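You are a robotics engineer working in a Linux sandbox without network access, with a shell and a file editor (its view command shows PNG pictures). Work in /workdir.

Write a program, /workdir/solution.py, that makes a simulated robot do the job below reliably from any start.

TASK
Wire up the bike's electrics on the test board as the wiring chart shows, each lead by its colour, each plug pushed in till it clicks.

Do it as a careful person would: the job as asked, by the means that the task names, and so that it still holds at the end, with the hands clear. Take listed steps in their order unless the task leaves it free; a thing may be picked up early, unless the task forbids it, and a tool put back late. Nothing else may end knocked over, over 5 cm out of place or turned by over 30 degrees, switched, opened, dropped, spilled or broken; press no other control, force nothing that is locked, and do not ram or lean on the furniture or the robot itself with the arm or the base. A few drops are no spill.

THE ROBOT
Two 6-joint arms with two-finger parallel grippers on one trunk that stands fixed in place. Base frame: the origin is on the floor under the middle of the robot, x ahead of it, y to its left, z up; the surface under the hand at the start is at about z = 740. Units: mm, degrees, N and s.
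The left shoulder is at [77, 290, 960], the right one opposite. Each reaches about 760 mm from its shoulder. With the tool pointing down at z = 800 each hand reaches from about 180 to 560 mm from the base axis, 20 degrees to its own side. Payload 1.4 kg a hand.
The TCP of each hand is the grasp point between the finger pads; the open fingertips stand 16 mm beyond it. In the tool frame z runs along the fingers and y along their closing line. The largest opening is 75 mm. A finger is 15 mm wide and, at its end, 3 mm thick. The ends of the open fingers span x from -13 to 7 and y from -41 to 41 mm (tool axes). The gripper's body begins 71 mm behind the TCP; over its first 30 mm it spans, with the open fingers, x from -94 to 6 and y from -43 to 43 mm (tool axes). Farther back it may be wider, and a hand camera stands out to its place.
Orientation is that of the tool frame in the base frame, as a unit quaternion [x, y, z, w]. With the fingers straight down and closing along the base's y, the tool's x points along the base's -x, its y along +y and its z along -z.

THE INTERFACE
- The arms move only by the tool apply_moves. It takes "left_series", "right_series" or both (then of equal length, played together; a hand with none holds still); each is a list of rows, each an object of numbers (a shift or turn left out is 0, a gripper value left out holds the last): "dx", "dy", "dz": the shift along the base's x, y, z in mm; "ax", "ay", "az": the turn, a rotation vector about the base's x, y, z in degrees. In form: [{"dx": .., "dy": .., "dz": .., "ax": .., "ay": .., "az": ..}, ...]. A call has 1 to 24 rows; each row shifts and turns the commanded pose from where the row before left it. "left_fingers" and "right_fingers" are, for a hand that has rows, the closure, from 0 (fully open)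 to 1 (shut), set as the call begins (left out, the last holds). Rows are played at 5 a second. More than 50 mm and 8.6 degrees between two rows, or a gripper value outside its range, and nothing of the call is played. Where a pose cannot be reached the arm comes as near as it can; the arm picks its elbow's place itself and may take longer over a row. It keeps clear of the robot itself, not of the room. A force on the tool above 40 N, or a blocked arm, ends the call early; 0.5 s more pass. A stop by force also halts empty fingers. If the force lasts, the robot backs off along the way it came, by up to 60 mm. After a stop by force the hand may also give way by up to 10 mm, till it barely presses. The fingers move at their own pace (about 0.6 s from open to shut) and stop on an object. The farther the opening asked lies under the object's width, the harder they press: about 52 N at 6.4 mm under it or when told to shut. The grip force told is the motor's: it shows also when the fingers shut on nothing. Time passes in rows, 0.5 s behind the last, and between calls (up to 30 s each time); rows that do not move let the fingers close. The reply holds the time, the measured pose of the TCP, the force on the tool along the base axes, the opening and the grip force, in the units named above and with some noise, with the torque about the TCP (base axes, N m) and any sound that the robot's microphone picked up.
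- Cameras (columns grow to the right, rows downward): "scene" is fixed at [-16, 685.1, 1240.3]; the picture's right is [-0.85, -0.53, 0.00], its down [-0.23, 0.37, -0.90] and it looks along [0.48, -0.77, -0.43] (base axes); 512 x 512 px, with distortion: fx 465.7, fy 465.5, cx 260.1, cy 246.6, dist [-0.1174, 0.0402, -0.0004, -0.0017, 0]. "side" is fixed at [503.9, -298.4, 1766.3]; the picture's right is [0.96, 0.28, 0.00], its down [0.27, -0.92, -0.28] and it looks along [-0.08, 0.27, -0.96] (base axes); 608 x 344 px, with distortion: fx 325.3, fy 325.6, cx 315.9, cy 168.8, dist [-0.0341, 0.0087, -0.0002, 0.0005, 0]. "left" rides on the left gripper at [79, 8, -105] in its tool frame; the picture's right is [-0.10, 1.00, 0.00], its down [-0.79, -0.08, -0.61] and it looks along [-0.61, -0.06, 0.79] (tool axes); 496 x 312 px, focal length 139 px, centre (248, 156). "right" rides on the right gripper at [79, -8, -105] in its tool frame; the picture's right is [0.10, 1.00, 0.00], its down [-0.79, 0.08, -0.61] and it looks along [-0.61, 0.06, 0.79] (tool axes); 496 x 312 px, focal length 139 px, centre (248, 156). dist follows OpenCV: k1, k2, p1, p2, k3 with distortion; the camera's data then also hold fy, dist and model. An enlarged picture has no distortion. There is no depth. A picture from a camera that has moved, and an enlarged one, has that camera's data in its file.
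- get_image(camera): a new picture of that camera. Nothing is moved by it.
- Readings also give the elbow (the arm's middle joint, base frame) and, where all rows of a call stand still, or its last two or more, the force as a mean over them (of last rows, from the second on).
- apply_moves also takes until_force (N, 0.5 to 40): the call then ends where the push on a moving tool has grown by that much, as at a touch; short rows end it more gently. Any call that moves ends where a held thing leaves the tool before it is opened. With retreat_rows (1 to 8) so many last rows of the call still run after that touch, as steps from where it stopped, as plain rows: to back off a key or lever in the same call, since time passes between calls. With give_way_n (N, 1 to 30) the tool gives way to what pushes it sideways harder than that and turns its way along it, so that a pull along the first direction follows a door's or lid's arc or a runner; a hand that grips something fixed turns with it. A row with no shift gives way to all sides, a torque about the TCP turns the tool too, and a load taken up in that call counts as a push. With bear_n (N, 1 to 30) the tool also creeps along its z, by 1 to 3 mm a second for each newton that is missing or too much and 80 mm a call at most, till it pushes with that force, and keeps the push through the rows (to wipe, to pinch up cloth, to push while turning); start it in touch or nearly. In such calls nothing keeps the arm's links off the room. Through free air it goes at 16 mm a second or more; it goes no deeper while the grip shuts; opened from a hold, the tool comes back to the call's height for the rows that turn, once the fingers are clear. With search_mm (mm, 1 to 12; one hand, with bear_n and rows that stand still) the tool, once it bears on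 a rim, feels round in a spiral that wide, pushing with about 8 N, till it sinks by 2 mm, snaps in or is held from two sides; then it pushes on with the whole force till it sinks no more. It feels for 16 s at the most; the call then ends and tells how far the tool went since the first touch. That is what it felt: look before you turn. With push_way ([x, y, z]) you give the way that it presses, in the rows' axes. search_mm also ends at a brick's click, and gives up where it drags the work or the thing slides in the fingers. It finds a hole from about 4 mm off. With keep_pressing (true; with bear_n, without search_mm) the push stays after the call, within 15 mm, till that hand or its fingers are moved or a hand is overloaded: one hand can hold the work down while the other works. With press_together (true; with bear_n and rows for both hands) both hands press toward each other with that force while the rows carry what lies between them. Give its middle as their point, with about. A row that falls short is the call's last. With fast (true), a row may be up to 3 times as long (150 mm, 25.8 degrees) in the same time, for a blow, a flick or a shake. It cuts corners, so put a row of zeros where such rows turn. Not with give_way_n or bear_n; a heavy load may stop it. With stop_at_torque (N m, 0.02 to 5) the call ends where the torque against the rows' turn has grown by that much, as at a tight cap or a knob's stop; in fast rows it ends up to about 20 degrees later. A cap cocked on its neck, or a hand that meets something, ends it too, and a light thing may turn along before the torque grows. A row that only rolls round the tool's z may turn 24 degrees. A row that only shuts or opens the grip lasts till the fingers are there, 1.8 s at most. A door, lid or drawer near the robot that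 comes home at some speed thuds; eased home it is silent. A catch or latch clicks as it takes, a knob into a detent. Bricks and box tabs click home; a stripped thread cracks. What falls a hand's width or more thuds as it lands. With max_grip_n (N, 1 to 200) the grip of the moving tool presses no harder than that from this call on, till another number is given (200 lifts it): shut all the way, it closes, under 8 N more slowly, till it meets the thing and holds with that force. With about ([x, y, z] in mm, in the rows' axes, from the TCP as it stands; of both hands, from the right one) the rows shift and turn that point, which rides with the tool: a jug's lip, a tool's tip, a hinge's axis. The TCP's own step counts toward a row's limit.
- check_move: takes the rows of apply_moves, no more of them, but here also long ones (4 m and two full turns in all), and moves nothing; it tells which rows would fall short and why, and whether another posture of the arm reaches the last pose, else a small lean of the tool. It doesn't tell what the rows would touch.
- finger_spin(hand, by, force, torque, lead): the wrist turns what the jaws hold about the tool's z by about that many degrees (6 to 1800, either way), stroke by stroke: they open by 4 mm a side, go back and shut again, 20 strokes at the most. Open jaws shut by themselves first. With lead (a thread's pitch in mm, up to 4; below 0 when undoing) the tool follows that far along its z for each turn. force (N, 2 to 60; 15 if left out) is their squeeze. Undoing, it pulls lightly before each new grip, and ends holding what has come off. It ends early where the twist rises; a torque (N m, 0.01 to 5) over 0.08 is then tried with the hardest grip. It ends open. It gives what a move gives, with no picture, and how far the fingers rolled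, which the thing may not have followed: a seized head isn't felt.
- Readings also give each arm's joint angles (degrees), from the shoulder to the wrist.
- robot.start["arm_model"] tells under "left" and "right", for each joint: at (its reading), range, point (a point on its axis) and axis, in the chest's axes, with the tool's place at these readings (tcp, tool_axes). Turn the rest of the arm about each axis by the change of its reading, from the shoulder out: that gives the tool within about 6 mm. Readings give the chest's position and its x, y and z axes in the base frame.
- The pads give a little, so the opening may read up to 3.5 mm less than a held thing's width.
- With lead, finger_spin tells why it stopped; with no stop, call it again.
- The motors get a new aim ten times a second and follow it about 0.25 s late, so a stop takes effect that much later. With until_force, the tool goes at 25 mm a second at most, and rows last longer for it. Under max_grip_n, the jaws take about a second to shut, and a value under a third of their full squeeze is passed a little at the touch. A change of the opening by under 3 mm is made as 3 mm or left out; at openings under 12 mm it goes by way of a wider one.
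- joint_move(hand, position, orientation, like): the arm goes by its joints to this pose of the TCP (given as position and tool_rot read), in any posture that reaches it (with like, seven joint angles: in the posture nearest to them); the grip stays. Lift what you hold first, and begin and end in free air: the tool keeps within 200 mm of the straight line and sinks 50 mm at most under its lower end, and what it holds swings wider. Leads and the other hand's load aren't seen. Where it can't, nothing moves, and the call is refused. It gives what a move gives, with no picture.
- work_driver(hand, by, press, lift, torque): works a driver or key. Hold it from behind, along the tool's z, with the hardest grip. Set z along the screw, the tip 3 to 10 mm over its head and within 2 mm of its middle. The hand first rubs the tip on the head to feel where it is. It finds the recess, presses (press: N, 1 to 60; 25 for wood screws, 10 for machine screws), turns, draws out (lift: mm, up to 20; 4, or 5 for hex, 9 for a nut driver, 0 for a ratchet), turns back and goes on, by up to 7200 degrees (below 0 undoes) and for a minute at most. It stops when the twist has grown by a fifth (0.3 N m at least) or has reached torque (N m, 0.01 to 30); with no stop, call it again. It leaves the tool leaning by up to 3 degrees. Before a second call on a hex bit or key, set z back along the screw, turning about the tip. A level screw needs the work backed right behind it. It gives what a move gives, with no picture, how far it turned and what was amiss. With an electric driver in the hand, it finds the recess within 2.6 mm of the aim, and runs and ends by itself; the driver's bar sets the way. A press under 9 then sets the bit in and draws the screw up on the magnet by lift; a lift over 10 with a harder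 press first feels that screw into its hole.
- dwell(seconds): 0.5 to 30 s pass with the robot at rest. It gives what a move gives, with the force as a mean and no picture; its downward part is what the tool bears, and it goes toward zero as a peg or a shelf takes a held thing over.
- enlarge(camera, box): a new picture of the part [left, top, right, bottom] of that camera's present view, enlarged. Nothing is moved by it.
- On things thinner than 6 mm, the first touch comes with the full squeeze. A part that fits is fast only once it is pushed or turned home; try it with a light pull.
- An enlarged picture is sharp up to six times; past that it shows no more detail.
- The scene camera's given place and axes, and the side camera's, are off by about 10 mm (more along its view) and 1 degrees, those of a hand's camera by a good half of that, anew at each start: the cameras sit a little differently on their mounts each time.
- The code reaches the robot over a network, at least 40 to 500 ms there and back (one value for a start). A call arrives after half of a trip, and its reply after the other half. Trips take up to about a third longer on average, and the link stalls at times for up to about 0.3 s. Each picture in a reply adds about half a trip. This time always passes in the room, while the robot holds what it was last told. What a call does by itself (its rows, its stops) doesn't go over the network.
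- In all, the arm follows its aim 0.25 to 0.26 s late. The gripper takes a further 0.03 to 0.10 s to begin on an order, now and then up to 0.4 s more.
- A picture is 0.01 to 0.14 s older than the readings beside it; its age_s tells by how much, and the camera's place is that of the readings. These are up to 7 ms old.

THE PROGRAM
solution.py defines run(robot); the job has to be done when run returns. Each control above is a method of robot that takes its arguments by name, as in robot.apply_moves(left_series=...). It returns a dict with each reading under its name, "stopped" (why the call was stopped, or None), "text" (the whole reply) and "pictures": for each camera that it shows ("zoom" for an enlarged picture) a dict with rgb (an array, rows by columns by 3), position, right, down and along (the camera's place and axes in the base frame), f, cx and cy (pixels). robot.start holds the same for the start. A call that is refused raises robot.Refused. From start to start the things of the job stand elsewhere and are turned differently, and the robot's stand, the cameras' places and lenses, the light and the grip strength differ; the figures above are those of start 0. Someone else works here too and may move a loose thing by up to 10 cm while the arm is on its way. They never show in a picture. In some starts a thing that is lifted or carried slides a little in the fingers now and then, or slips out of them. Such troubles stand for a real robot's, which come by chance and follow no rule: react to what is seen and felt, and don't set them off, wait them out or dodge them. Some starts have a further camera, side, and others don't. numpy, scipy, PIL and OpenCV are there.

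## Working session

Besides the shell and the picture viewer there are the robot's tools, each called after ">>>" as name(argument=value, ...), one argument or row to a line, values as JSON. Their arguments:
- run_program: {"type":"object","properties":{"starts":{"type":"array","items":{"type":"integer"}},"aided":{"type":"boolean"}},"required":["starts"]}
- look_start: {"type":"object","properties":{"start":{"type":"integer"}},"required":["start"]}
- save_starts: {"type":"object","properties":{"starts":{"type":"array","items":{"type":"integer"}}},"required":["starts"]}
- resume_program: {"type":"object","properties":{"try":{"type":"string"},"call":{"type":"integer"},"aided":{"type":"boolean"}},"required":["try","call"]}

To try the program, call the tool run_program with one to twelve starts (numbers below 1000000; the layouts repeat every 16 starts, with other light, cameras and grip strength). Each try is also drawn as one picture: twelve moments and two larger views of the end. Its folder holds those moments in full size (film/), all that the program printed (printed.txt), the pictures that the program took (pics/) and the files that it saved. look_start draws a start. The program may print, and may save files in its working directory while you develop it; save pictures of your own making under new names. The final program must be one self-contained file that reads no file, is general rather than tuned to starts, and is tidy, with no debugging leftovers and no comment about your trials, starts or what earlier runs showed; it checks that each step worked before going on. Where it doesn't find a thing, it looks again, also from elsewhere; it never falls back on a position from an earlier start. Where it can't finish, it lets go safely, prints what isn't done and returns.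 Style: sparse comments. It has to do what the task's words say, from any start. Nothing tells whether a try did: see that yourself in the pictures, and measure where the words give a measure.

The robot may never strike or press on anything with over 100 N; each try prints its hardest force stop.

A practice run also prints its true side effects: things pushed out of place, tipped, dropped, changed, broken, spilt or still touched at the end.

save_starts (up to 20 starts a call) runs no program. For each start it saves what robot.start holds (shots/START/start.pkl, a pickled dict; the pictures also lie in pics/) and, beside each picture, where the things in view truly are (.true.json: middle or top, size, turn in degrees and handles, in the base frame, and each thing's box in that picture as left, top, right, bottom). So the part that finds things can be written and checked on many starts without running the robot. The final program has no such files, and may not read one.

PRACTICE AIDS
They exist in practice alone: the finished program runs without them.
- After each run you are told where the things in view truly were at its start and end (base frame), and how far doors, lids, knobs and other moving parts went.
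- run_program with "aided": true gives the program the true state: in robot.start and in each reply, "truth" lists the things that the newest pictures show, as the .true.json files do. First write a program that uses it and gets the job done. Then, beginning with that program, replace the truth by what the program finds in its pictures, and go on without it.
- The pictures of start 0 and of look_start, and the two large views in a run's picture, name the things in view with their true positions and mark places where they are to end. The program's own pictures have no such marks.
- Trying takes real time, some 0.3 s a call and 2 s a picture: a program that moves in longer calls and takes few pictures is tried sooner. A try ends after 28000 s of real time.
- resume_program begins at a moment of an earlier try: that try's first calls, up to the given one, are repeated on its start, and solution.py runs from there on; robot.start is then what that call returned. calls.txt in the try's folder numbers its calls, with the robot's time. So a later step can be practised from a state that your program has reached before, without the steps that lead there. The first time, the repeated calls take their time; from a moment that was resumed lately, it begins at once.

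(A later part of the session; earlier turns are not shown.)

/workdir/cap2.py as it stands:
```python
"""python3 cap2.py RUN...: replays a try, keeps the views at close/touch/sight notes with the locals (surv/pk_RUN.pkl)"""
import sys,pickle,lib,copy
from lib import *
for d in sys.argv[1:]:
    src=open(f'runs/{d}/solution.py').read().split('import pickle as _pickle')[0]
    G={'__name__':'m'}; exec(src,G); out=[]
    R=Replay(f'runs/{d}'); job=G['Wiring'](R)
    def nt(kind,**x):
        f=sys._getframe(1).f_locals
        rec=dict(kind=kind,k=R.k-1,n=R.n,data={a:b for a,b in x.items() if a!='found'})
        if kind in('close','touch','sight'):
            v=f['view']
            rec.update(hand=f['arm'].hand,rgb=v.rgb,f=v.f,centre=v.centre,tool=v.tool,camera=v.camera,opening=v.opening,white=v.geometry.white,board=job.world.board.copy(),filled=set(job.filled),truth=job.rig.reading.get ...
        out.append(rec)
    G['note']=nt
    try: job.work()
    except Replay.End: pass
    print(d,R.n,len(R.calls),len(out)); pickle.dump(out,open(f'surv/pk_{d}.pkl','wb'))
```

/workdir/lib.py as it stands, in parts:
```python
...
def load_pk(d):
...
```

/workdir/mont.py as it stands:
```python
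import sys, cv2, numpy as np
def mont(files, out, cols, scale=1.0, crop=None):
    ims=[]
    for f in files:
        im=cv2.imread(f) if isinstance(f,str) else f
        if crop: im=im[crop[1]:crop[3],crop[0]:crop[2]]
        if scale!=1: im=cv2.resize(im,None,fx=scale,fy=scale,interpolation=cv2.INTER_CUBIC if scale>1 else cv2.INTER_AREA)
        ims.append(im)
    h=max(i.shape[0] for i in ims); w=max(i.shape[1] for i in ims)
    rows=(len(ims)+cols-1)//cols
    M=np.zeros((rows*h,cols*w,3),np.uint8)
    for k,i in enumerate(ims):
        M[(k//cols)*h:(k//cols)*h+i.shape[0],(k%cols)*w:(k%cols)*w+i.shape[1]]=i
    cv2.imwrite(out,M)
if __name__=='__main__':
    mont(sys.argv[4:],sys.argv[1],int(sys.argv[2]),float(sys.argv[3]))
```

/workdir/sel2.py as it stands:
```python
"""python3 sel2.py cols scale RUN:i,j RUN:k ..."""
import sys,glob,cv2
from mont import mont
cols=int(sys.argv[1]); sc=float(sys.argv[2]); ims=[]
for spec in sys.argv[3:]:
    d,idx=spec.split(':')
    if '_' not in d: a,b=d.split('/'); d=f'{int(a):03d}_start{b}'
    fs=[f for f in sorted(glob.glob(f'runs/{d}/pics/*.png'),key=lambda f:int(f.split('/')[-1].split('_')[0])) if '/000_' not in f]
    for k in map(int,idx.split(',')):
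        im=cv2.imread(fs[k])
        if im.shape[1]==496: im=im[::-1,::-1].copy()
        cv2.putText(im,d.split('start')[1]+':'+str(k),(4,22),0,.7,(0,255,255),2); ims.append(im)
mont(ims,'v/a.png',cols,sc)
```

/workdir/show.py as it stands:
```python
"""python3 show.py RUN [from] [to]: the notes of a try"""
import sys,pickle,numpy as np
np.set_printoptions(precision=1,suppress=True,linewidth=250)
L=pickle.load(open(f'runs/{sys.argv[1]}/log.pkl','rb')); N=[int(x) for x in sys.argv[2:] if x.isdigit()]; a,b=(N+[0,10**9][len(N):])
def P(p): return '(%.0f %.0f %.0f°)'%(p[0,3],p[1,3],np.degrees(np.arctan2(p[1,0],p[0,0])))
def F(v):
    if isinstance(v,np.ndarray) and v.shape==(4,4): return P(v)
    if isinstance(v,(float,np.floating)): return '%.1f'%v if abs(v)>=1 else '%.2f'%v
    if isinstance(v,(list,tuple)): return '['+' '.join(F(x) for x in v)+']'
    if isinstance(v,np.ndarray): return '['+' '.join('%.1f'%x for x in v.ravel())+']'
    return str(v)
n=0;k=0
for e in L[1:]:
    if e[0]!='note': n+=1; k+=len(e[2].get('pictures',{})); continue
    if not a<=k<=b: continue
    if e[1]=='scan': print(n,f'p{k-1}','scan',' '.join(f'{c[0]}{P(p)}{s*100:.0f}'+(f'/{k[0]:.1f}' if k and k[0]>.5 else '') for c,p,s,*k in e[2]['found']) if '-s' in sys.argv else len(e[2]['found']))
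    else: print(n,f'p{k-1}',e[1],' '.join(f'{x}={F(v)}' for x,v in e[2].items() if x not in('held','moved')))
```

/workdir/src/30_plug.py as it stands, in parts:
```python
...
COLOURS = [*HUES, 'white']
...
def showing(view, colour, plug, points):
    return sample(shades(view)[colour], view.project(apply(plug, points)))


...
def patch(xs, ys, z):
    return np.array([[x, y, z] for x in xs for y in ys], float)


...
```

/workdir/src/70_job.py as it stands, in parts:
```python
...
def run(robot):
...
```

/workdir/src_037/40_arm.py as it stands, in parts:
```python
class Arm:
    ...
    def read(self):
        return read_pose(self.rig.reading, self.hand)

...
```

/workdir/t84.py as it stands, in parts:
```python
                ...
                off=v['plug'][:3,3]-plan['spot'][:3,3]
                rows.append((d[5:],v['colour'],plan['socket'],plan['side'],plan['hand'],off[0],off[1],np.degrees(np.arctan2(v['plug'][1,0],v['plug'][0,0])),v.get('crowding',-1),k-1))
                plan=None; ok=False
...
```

```bash
cd /workdir && ls surv | grep pk_ | tr '\n' ' '; df -h . | tail -1; sed -n 1,30p dev/x8.py; cat dev/log.py
```

```text
pk_036_start26.pkl pk_036_start27.pkl pk_036_start28.pkl pk_036_start29.pkl pk_036_start30.pkl pk_036_start31.pkl pk_036_start32.pkl pk_036_start33.pkl pk_036_start34.pkl pk_036_start35.pkl pk_036_start36.pkl pk_036_start37.pkl pk_037_start38.pkl pk_037_start39.pkl pk_037_start40.pkl pk_037_start41.pkl pk_037_start42.pkl pk_037_start43.pkl pk_037_start44.pkl pk_037_start45.pkl pk_037_start46.pkl pk_037_start47.pkl pk_037_start48.pkl pk_037_start49.pkl /dev/vda        252G  6.4G   75G   8% /


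import sys as _sys
_count = collections.Counter()
def HOOK(kind, data):
    _count[kind] += 1
    if (kind, _count[kind]) in (('hoisted', 2), ('hanging', 4), ('sight', 9)):
        f = _sys._getframe(2).f_locals
        if f['self'].held is not None:
            LOG.append(('note', 'trouble', dict(colour='', text='TESTDROP ' + kind)))
            f['arm'].grip(22)
            f['arm'].grip(0)


import pickle as _pickle, traceback as _traceback, time as _time
LOG = []
CAP = globals().get('CAP', 1300)
HOOK = globals().get('HOOK', lambda kind, data: None)
FORCE_TUG = globals().get('FORCE_TUG', lambda job, colour: False)
class _End(BaseException): pass
def note(kind, **data):
    LOG.append(('note', kind, data))
    HOOK(kind, data)
class Logged:
    def __init__(self, robot):
        self.robot, self.start, self.Refused = robot, robot.start, robot.Refused
        self.n = 0
        LOG.append(('start', {}, self.strip(robot.start)))
    def strip(self, r):
        r = dict(r)
        r['pictures'] = {k: {a: b for a, b in p.items() if a != 'rgb'} for k, p in r.get('pictures', {}).items()}
        r['cpu'] = _time.process_time()
        return r
    def __getattr__(self, name):
        def call(**kw):
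            if self.n >= CAP: raise _End()
            try:
                r = getattr(self.robot, name)(**kw)
            except self.Refused as e:
                LOG.append((name, kw, {'refused': str(e)}))
                raise
            self.n += 1
            LOG.append((name, kw, self.strip(r)))
            return r
        return call
_run = run
def run(robot):
    global ROBOT
    ROBOT = Logged(robot)
    try:
        _run(ROBOT)
    except _End:
        print('capped')
    except Exception:
        print(_traceback.format_exc()[-900:])
    finally:
        _pickle.dump(LOG, open('log.pkl', 'wb'))
```

```bash
cd /workdir && python3 - <<'EOF'
s=open('cap2.py').read()
s=s.replace("        out.append(rec)\n","        out.append(rec)\n        G.get('HOOK',lambda a,b:0)(kind,x)\n").replace("G['note']=nt","G['note']=nt; G['LOG']=[]")
open('cap2.py','w').write(s)
EOF
(python3 cap2.py 038_start50 038_start51 038_start52 038_start53 038_start54 > v/c1.txt 2>&1 &) ; python3 cap2.py 038_start55 038_start56 038_start57 038_start58 038_start59; cat v/c1.txt
```

```text
038_start55 684 685 318
038_start56 764 765 367
038_start57 629 630 283
038_start58 548 549 242
038_start59 907 908 488
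038_start50 683 684 322
038_start51 725 726 339
038_start52 549 550 242
038_start53 576 577 251
038_start54 545 546 242
```

```bash
cd /workdir && cat > t85.py <<'EOF'
import glob,os
from lib import *
from mont import mont
rows=[]
for f in sorted(glob.glob('surv/pk_03[678]*.pkl')):
    V=load_pk(f[8:-4])
    for i,v in enumerate(V):
        if v.kind!='touch' or V[i+1].kind!='shut': continue
        col=v.data['colour']; ys=np.arange(-v.opening/2+.5,v.opening/2-.4,.5)
        W={}
        for o in COLOURS:
            if o==col: continue
            W[o]=[showing(v,o,v.tool,patch([5.6],ys,z)).sum()*.5 for z in (15.6,12,8,4,0)]
        o=max(W,key=lambda o:min(W[o][:3])); w=W[o]
        cl=next(x for x in V[i::-1] if x.kind=='close')
        nxt=[]
        for x in V[i+1:]:
            if x.kind=='take' or x.kind=='scan': break
            if x.kind=='resync' and np.linalg.norm(x.data['gap'][:3])>14: nxt.append('RESYNC')
            if x.kind=='trouble': nxt.append(x.data['text'][:28])
            if x.kind=='hoisted': nxt.append('H')
        rows.append((min(w[:3]),v.run[-2:],v.k,col,o,np.round(w,1),round(float(cl.data.get('crowding',-1)),1),round(V[i+1].data['opening'],1),nxt,v.rgb))
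rows.sort(key=lambda r:-r[0]); print(len(rows))
ims=[]
for r in rows[:36]:
    print(r[1:-1]); im=r[-1][::-1,::-1,::-1].copy(); cv2.putText(im,f'{r[1]}:{r[2]} {r[0]:.1f}',(4,30),0,1,(0,255,255),2); ims.append(im)
mont(ims[:24],'v/a.png',6,.55)
print('others with resync',[r[1:-1] for r in rows[36:] if 'RESYNC' in r[-2]])
EOF
python3 t85.py
```

```text
573
('50', 121, 'red', 'yellow', array([17. , 18.2, 13.8,  7.5,  1.4], dtype=float32), 0.0, 11.8, ['H'])
('34', 94, 'red', 'yellow', array([16. , 12.3,  7.7,  3.4,  0. ], dtype=float32), 0.0, 12.2, ['H'])
('52', 93, 'white', 'purple', array([4.2, 4.1, 3.8, 3.5, 3.2], dtype=float32), 1.1, 12.1, ['RESYNC', 'RESYNC'])
('40', 30, 'red', 'green', array([4.1, 3.7, 3.8, 3.5, 4. ], dtype=float32), 1.3, 11.9, [])
('39', 75, 'purple', 'yellow', array([19.6, 24. ,  3.7,  0. ,  0. ], dtype=float32), 1.5, 11.9, ['H'])
('48', 112, 'white', 'purple', array([3.3, 3.4, 3.5, 3.8, 3.5], dtype=float32), 1.2, 12.0, ['RESYNC', 'the white plug did not go in', 'RESYNC'])
('48', 128, 'white', 'purple', array([5.1, 5. , 3.2, 0.2, 0. ], dtype=float32), 1.3, 12.0, [])
('41', 28, 'yellow', 'red', array([5.5, 4.6, 2.8, 0. , 0. ], dtype=float32), 1.1, 12.2, [])
('50', 44, 'purple', 'white', array([2.6, 3.2, 3.7, 4.1, 3.3], dtype=float32), 0.3, 12.2, ['H'])
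('29', 51, 'purple', 'yellow', array([2.2, 3.2, 3.8, 3.4, 3. ], dtype=float32), 1.1, 4.9, ['the fingers did not close on'])
('45', 44, 'purple', 'yellow', array([1.9, 3.2, 3.5, 3.3, 3.1], dtype=float32), 1.2, 0.0, ['the fingers did not close on'])
('47', 91, 'white', 'purple', array([1.8, 2. , 2.1, 2.5, 2.6], dtype=float32), 1.1, 11.8, ['RESYNC', 'RESYNC'])
('31', 115, 'white', 'purple', array([1.8, 2.1, 2.5, 2.9, 3. ], dtype=float32), 1.2, 12.0, ['RESYNC', 'RESYNC'])
('56', 29, 'red', 'white', array([1.8, 2.1, 2.8, 0. , 0.1], dtype=float32), 0.4, 11.6, [])
('30', 48, 'white', 'orange', array([4.2, 3. , 1.5, 0. , 0. ], dtype=float32), 1.2, 11.9, [])
('28', 98, 'blue', 'green', array([7. , 4.2, 1.1, 0. , 0. ], dtype=float32), 0.0, 12.1, ['H'])
('53', 30, 'purple', 'green', array([3.7, 0.9, 5.6, 3.1, 0. ], dtype=float32), 0.3, 12.0, ['H', 'the plug slipped from the fi'])
('38', 35, 'purple', 'yellow', array([9.1, 0.6, 3.5, 0. , 0. ], dtype=float32), 0.8, 12.0, [])
('29', 87, 'red', 'orange', array([0.4, 0.5, 0.7, 0.4, 0. ], dtype=float32), 0.0, 11.9, [])
('50', 57, 'purple', 'white', array([0.4, 1.5, 1.2, 0. , 0. ], dtype=float32), 0.7, 12.2, [])
('39', 27, 'red', 'orange', array([0.5, 0.4, 0.4, 0.5, 0.3], dtype=float32), 0.2, 12.2, [])
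('39', 87, 'purple', 'white', array([0.3, 1. , 1.1, 1. , 0.1], dtype=float32), 0.3, 12.2, ['H', 'the purple plug did not go i'])
('33', 41, 'red', 'orange', array([0.3, 0.4, 0.4, 0. , 0.3], dtype=float32), 0.0, 12.1, [])
('56', 24, 'red', 'orange', array([0.3, 0.3, 0.2, 0.1, 0. ], dtype=float32), 0.0, 12.0, ['H'])
('52', 78, 'orange', 'white', array([3.6, 1.7, 0.2, 0.1, 0.2], dtype=float32), 1.7, 11.9, ['H'])
('56', 92, 'purple', 'white', array([0.2, 0.7, 0.5, 0. , 0. ], dtype=float32), 0.1, 12.0, [])
('32', 45, 'red', 'orange', array([0.2, 0.1, 0.4, 0.3, 0.2], dtype=float32), 0.1, 11.8, [])
('34', 98, 'red', 'orange', array([0.2, 0.2, 0.1, 0.1, 0.1], dtype=float32), 0.0, 12.0, [])
('45', 93, 'red', 'orange', array([0.1, 0.2, 0.1, 0. , 0. ], dtype=float32), 0.0, 12.2, [])
('55', 29, 'red', 'orange', array([0.1, 0.1, 0.3, 0.2, 0.1], dtype=float32), 0.0, 12.0, [])
('32', 32, 'purple', 'white', array([0. , 0.1, 0.1, 0. , 0.1], dtype=float32), 0.0, 12.2, ['H'])
('50', 125, 'red', 'orange', array([0. , 0.1, 0.2, 0. , 0.1], dtype=float32), 0.0, 12.2, [])
('44', 37, 'red', 'orange', array([0. , 0.1, 0.2, 0.2, 0. ], dtype=float32), 0.0, 12.2, [])
('51', 29, 'red', 'orange', array([0.2, 0.3, 0. , 0. , 0.1], dtype=float32), 0.0, 12.1, [])
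('26', 28, 'red', 'orange', array([0.3, 0. , 0.3, 0.1, 0.2], dtype=float32), 0.0, 12.0, [])
('27', 27, 'red', 'orange', array([0., 0., 0., 0., 0.], dtype=float32), 0.0, 12.1, [])
others with resync [('48', 48, 'green', 'red', array([0., 0., 0., 0., 0.], dtype=float32), 0.0, 12.0, ['H', 'the green plug did not go in', 'RESYNC'])]
```

View /workdir/v/a.png

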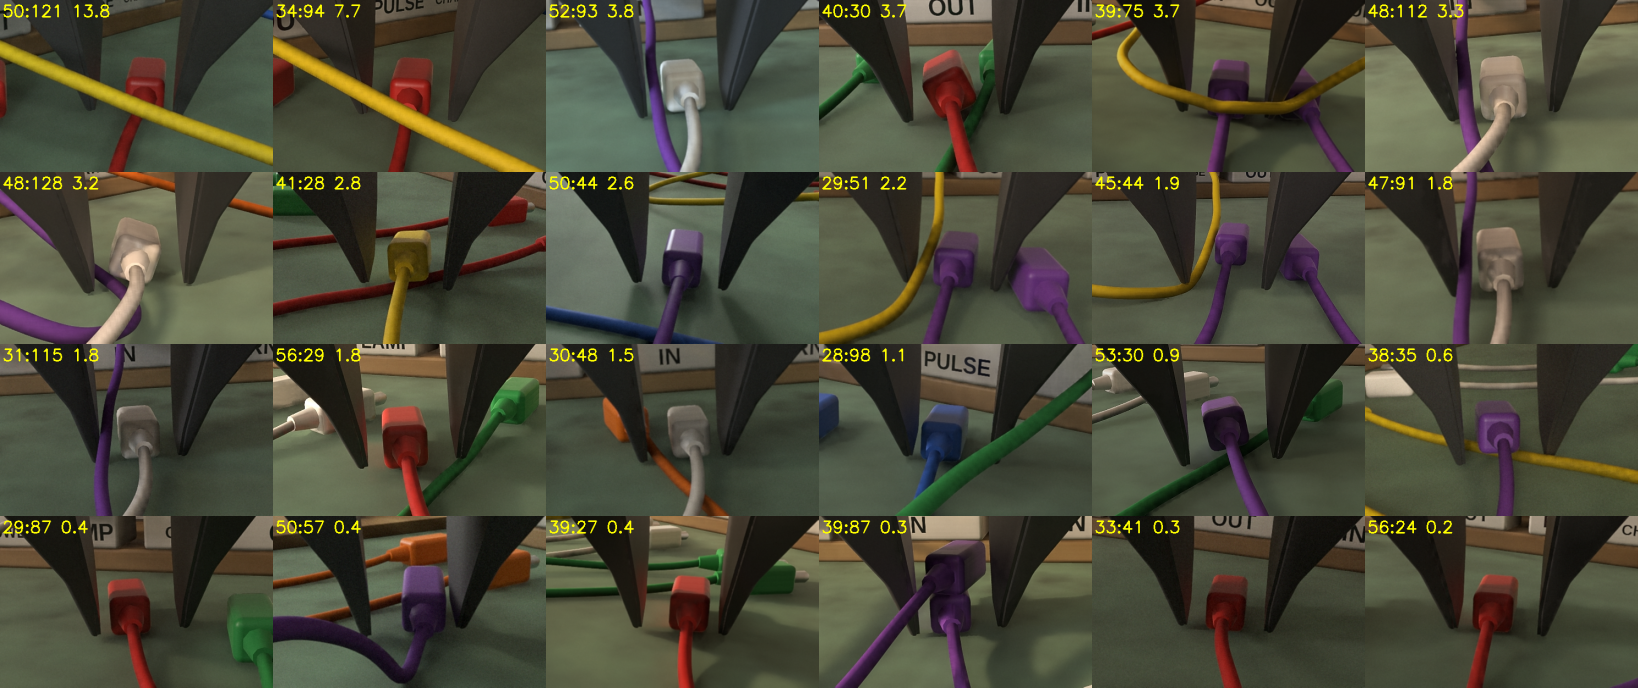

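```bash
cd /workdir && cat > t86.py <<'EOF'
import pickle,sys,glob,numpy as np
np.set_printoptions(precision=2,suppress=True,linewidth=200)
R=[]
for run in ('036','037','038'):
  for d in sorted(glob.glob(f'runs/{run}_start*')):
    L=pickle.load(open(d+'/log.pkl','rb'))
    n=0;k=0; plan=None; ok=False; hook=None; hole=None; landed=None;hang=None
    for e in L[1:]:
        if e[0]!='note':
            n+=1; k+=len(e[2].get('pictures',{})); last=e[2]; continue
        t,v=e[1],e[2]
        if t=='plan': plan=v; ok=False
        if t=='hanging' and plan: hang=v['hook']; th=[np.array(x['centre']) for x in last.get('truth',[]) if x['name']==plan['colour']+' plug']
        if t=='landed' and plan: tl=[np.array(x['centre']) for x in last.get('truth',[]) if x['name']==plan['colour']+' plug']
        if t=='try' and v['clicked'] and plan is not None and plan['socket']==v['socket']: ok=True; hy=last[plan['hand']+'_position'][1]
        if t=='trouble': plan=None; ok=False
        if t=='close' and ok and plan is not None and v['colour']==plan['colour']:
            s=plan['spot'][:3,3]; off=v['plug'][:3,3]-s
            a=min(th,key=lambda c:c[2])-s if len(th)==2 else np.full(3,np.nan)
            b=min(tl,key=lambda c:c[2])-s if len(tl)==2 else np.full(3,np.nan)
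            R.append((int(d[-2:]),plan['side'],1 if plan['hand']=='left' else -1,s[0],s[1],hy,off[0],off[1],hang[1]-s[1],a[1],b[1]))
            plan=None; ok=False
R=np.array(R); np.save('v/land.npy',R)
st,side,arm,x,y,hy,ox,oy,hk,a,b=R.T
def fit(t,**F):
    m=np.isfinite(t); A=np.array(list(F.values())).T[m]; w=np.ones(m.sum())
    for _ in range(10):
        c=np.linalg.lstsq(A*w[:,None],t[m]*w,rcond=None)[0]; r=t[m]-A@c; w=1/np.sqrt(1+(r/15)**2)
    print(m.sum(),dict(zip(F,np.round(c,3).tolist())),'sd %.1f mad %.1f'%(r.std(),1.48*np.median(abs(r))))
one=np.ones(len(R))
for name,t in(('final',oy),('hook',hk),('hang',a),('landed',b),('after',oy-b)):
    print(name)
    fit(t,c=one); fit(t,c=one,side=side); fit(t,c=one,side=side,arm=arm); fit(t,c=one,side=side,arm=arm,rel=(y-290*arm)/100); fit(t,c=one,side=side,arm=arm,rel=(y-290*arm)/100,gap=(hy-y)/100)
EOF
python3 t86.py
```

```text
final
248 {'c': 4.036} sd 20.9 mad 24.0
248 {'c': 9.242, 'side': -16.393} sd 16.1 mad 12.4
248 {'c': 9.72, 'side': -10.512, 'arm': 8.175} sd 14.9 mad 11.8
248 {'c': 8.438, 'side': -8.237, 'arm': 5.259, 'rel': -2.739} sd 14.0 mad 11.6
248 {'c': 8.417, 'side': -9.614, 'arm': 5.324, 'rel': -2.752, 'gap': -1.458} sd 14.1 mad 11.4
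hook
248 {'c': 0.037} sd 2.3 mad 2.6
248 {'c': 0.09, 'side': -0.398} sd 2.3 mad 2.6
248 {'c': 0.09, 'side': -0.397, 'arm': 0.002} sd 2.3 mad 2.6
248 {'c': -0.295, 'side': 0.194, 'arm': -0.796, 'rel': -0.793} sd 2.1 mad 2.0
248 {'c': -0.294, 'side': -1.245, 'arm': -0.738, 'rel': -0.8, 'gap': -1.467} sd 2.0 mad 1.9
hang
118 {'c': -39.872} sd 40.0 mad 37.0
118 {'c': -41.029, 'side': 5.408} sd 40.5 mad 32.7
118 {'c': -41.624, 'side': 6.839, 'arm': 2.374} sd 40.4 mad 33.4
118 {'c': -36.111, 'side': 18.056, 'arm': -20.934, 'rel': -17.293} sd 37.1 mad 29.6
118 {'c': -34.543, 'side': 47.349, 'arm': -28.468, 'rel': -18.622, 'gap': 31.649} sd 36.7 mad 26.5
landed
118 {'c': 10.145} sd 21.1 mad 24.4
118 {'c': 11.391, 'side': -15.052} sd 17.4 mad 14.4
118 {'c': 9.111, 'side': -5.322, 'arm': 11.847} sd 15.5 mad 13.6
118 {'c': 9.606, 'side': -7.598, 'arm': 14.508, 'rel': 2.109} sd 15.7 mad 11.1
118 {'c': 9.82, 'side': -14.236, 'arm': 14.626, 'rel': 1.995, 'gap': -6.963} sd 15.7 mad 11.6
after
118 {'c': -3.127} sd 12.4 mad 14.2
118 {'c': -2.744, 'side': -3.895} sd 12.0 mad 12.4
118 {'c': -3.372, 'side': -2.911, 'arm': 1.737} sd 12.0 mad 12.0
118 {'c': -3.256, 'side': -0.765, 'arm': -2.562, 'rel': -2.629} sd 11.7 mad 11.9
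118 {'c': -3.755, 'side': 9.592, 'arm': -2.696, 'rel': -2.522, 'gap': 10.458} sd 11.1 mad 10.9
```

```bash
cd /workdir && python3 show.py 038_start56 -s | sed -n '/^397 /,/^468 /p' | cut -c1-220; python3 sel2.py 3 1 38/56:86,88,90,91,92,93
```

```text
397 p84 scan o(393 395 -9°)97 o(387 348 -7°)94 g(435 -8 -0°)87 p(443 208 -42°)81
397 p84 unplug colour=purple socket=1
400 p85 seated socket=1 share=0.82 off=[-0.5 0.2 0.0 2.2 -0.2 0.7]
404 p85 shut opening=12.0
405 p85 pulled now=[-23.7 -0.8 -1.3] heard=pop opening=12.0
405 p85 spot cost=3.2 spot=(397 293 -0°)
405 p85 put colour=purple spot=(397 293 -0°)
412 p86 scan o(386 346 -7°)97 o(393 394 -9°)96 p(400 291 -1°)92 g(433 -10 -1°)90 p(387 241 -41°)69
412 p86 spot cost=160.3 spot=(396 273 -0°)
412 p86 plan colour=purple hand=left socket=2 spot=(396 273 -0°) side=1
412 p86 take colour=purple hand=left plug=(400 291 -1°) socket=2
414 p87 close colour=purple plug=(400 291 -1°) share=0.98 crowding=0.01
419 p88 touch colour=purple toe=0.04 pitch=0.79 rise=0.11 share=1.0 off=[-0.4 -1.1 0.1] plug=(401 291 -1°)
420 p88 shut opening=12.0
422 p88 hoisted opening=12.0 hook=[394.7 233.2 1218.3] hand=left
423 p88 hanging opening=12.0 hook=[437.3 269.5 1216.9] hand=left
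424 p88 landed opening=12.0 spot=(396 273 -0°) hand=left
428 p89 sight socket=2 holes=[1 2 3] shift=[-0.1 -0.2 0.0]
435 p89 probe now=[7.0 0.3 0.7]
436 p89 push now=[10.2 -0.4 0.2] clicked=True stopped=None
436 p89 try socket=2 aim=[0 0] clicked=True
440 p90 scan o(392 395 -8°)97 p(386 282 33°)92 g(435 -9 -0°)89 o(386 348 -6°)79
440 p90 take colour=purple hand=left plug=(386 282 33°) socket=1
442 p91 close colour=purple plug=(388 281 33°) share=0.97 crowding=0.11
447 p92 touch colour=purple toe=0.72 pitch=0.79 rise=0.11 share=0.94 off=[-3.0 4.0 -0.8] plug=(387 282 35°)
448 p92 shut opening=12.0
453 p93 sight socket=1 holes=[] shift=[0.1 -0.1 0.0]
460 p93 probe now=[6.8 -0.6 0.6]
461 p93 push now=[8.2 -1.9 -0.3] clicked=True stopped=None
461 p93 try socket=1 aim=[0 0] clicked=True
466 p94 scan b(400 -377 -10°)98 b(407 -330 -9°)98 g(432 43 -8°)80 g(434 -6 -2°)70/1.4
468 p95 scan b(408 -330 -8°)100 b(401 -378 -9°)99 g(434 -6 -1°)94 g(431 43 -8°)91
```

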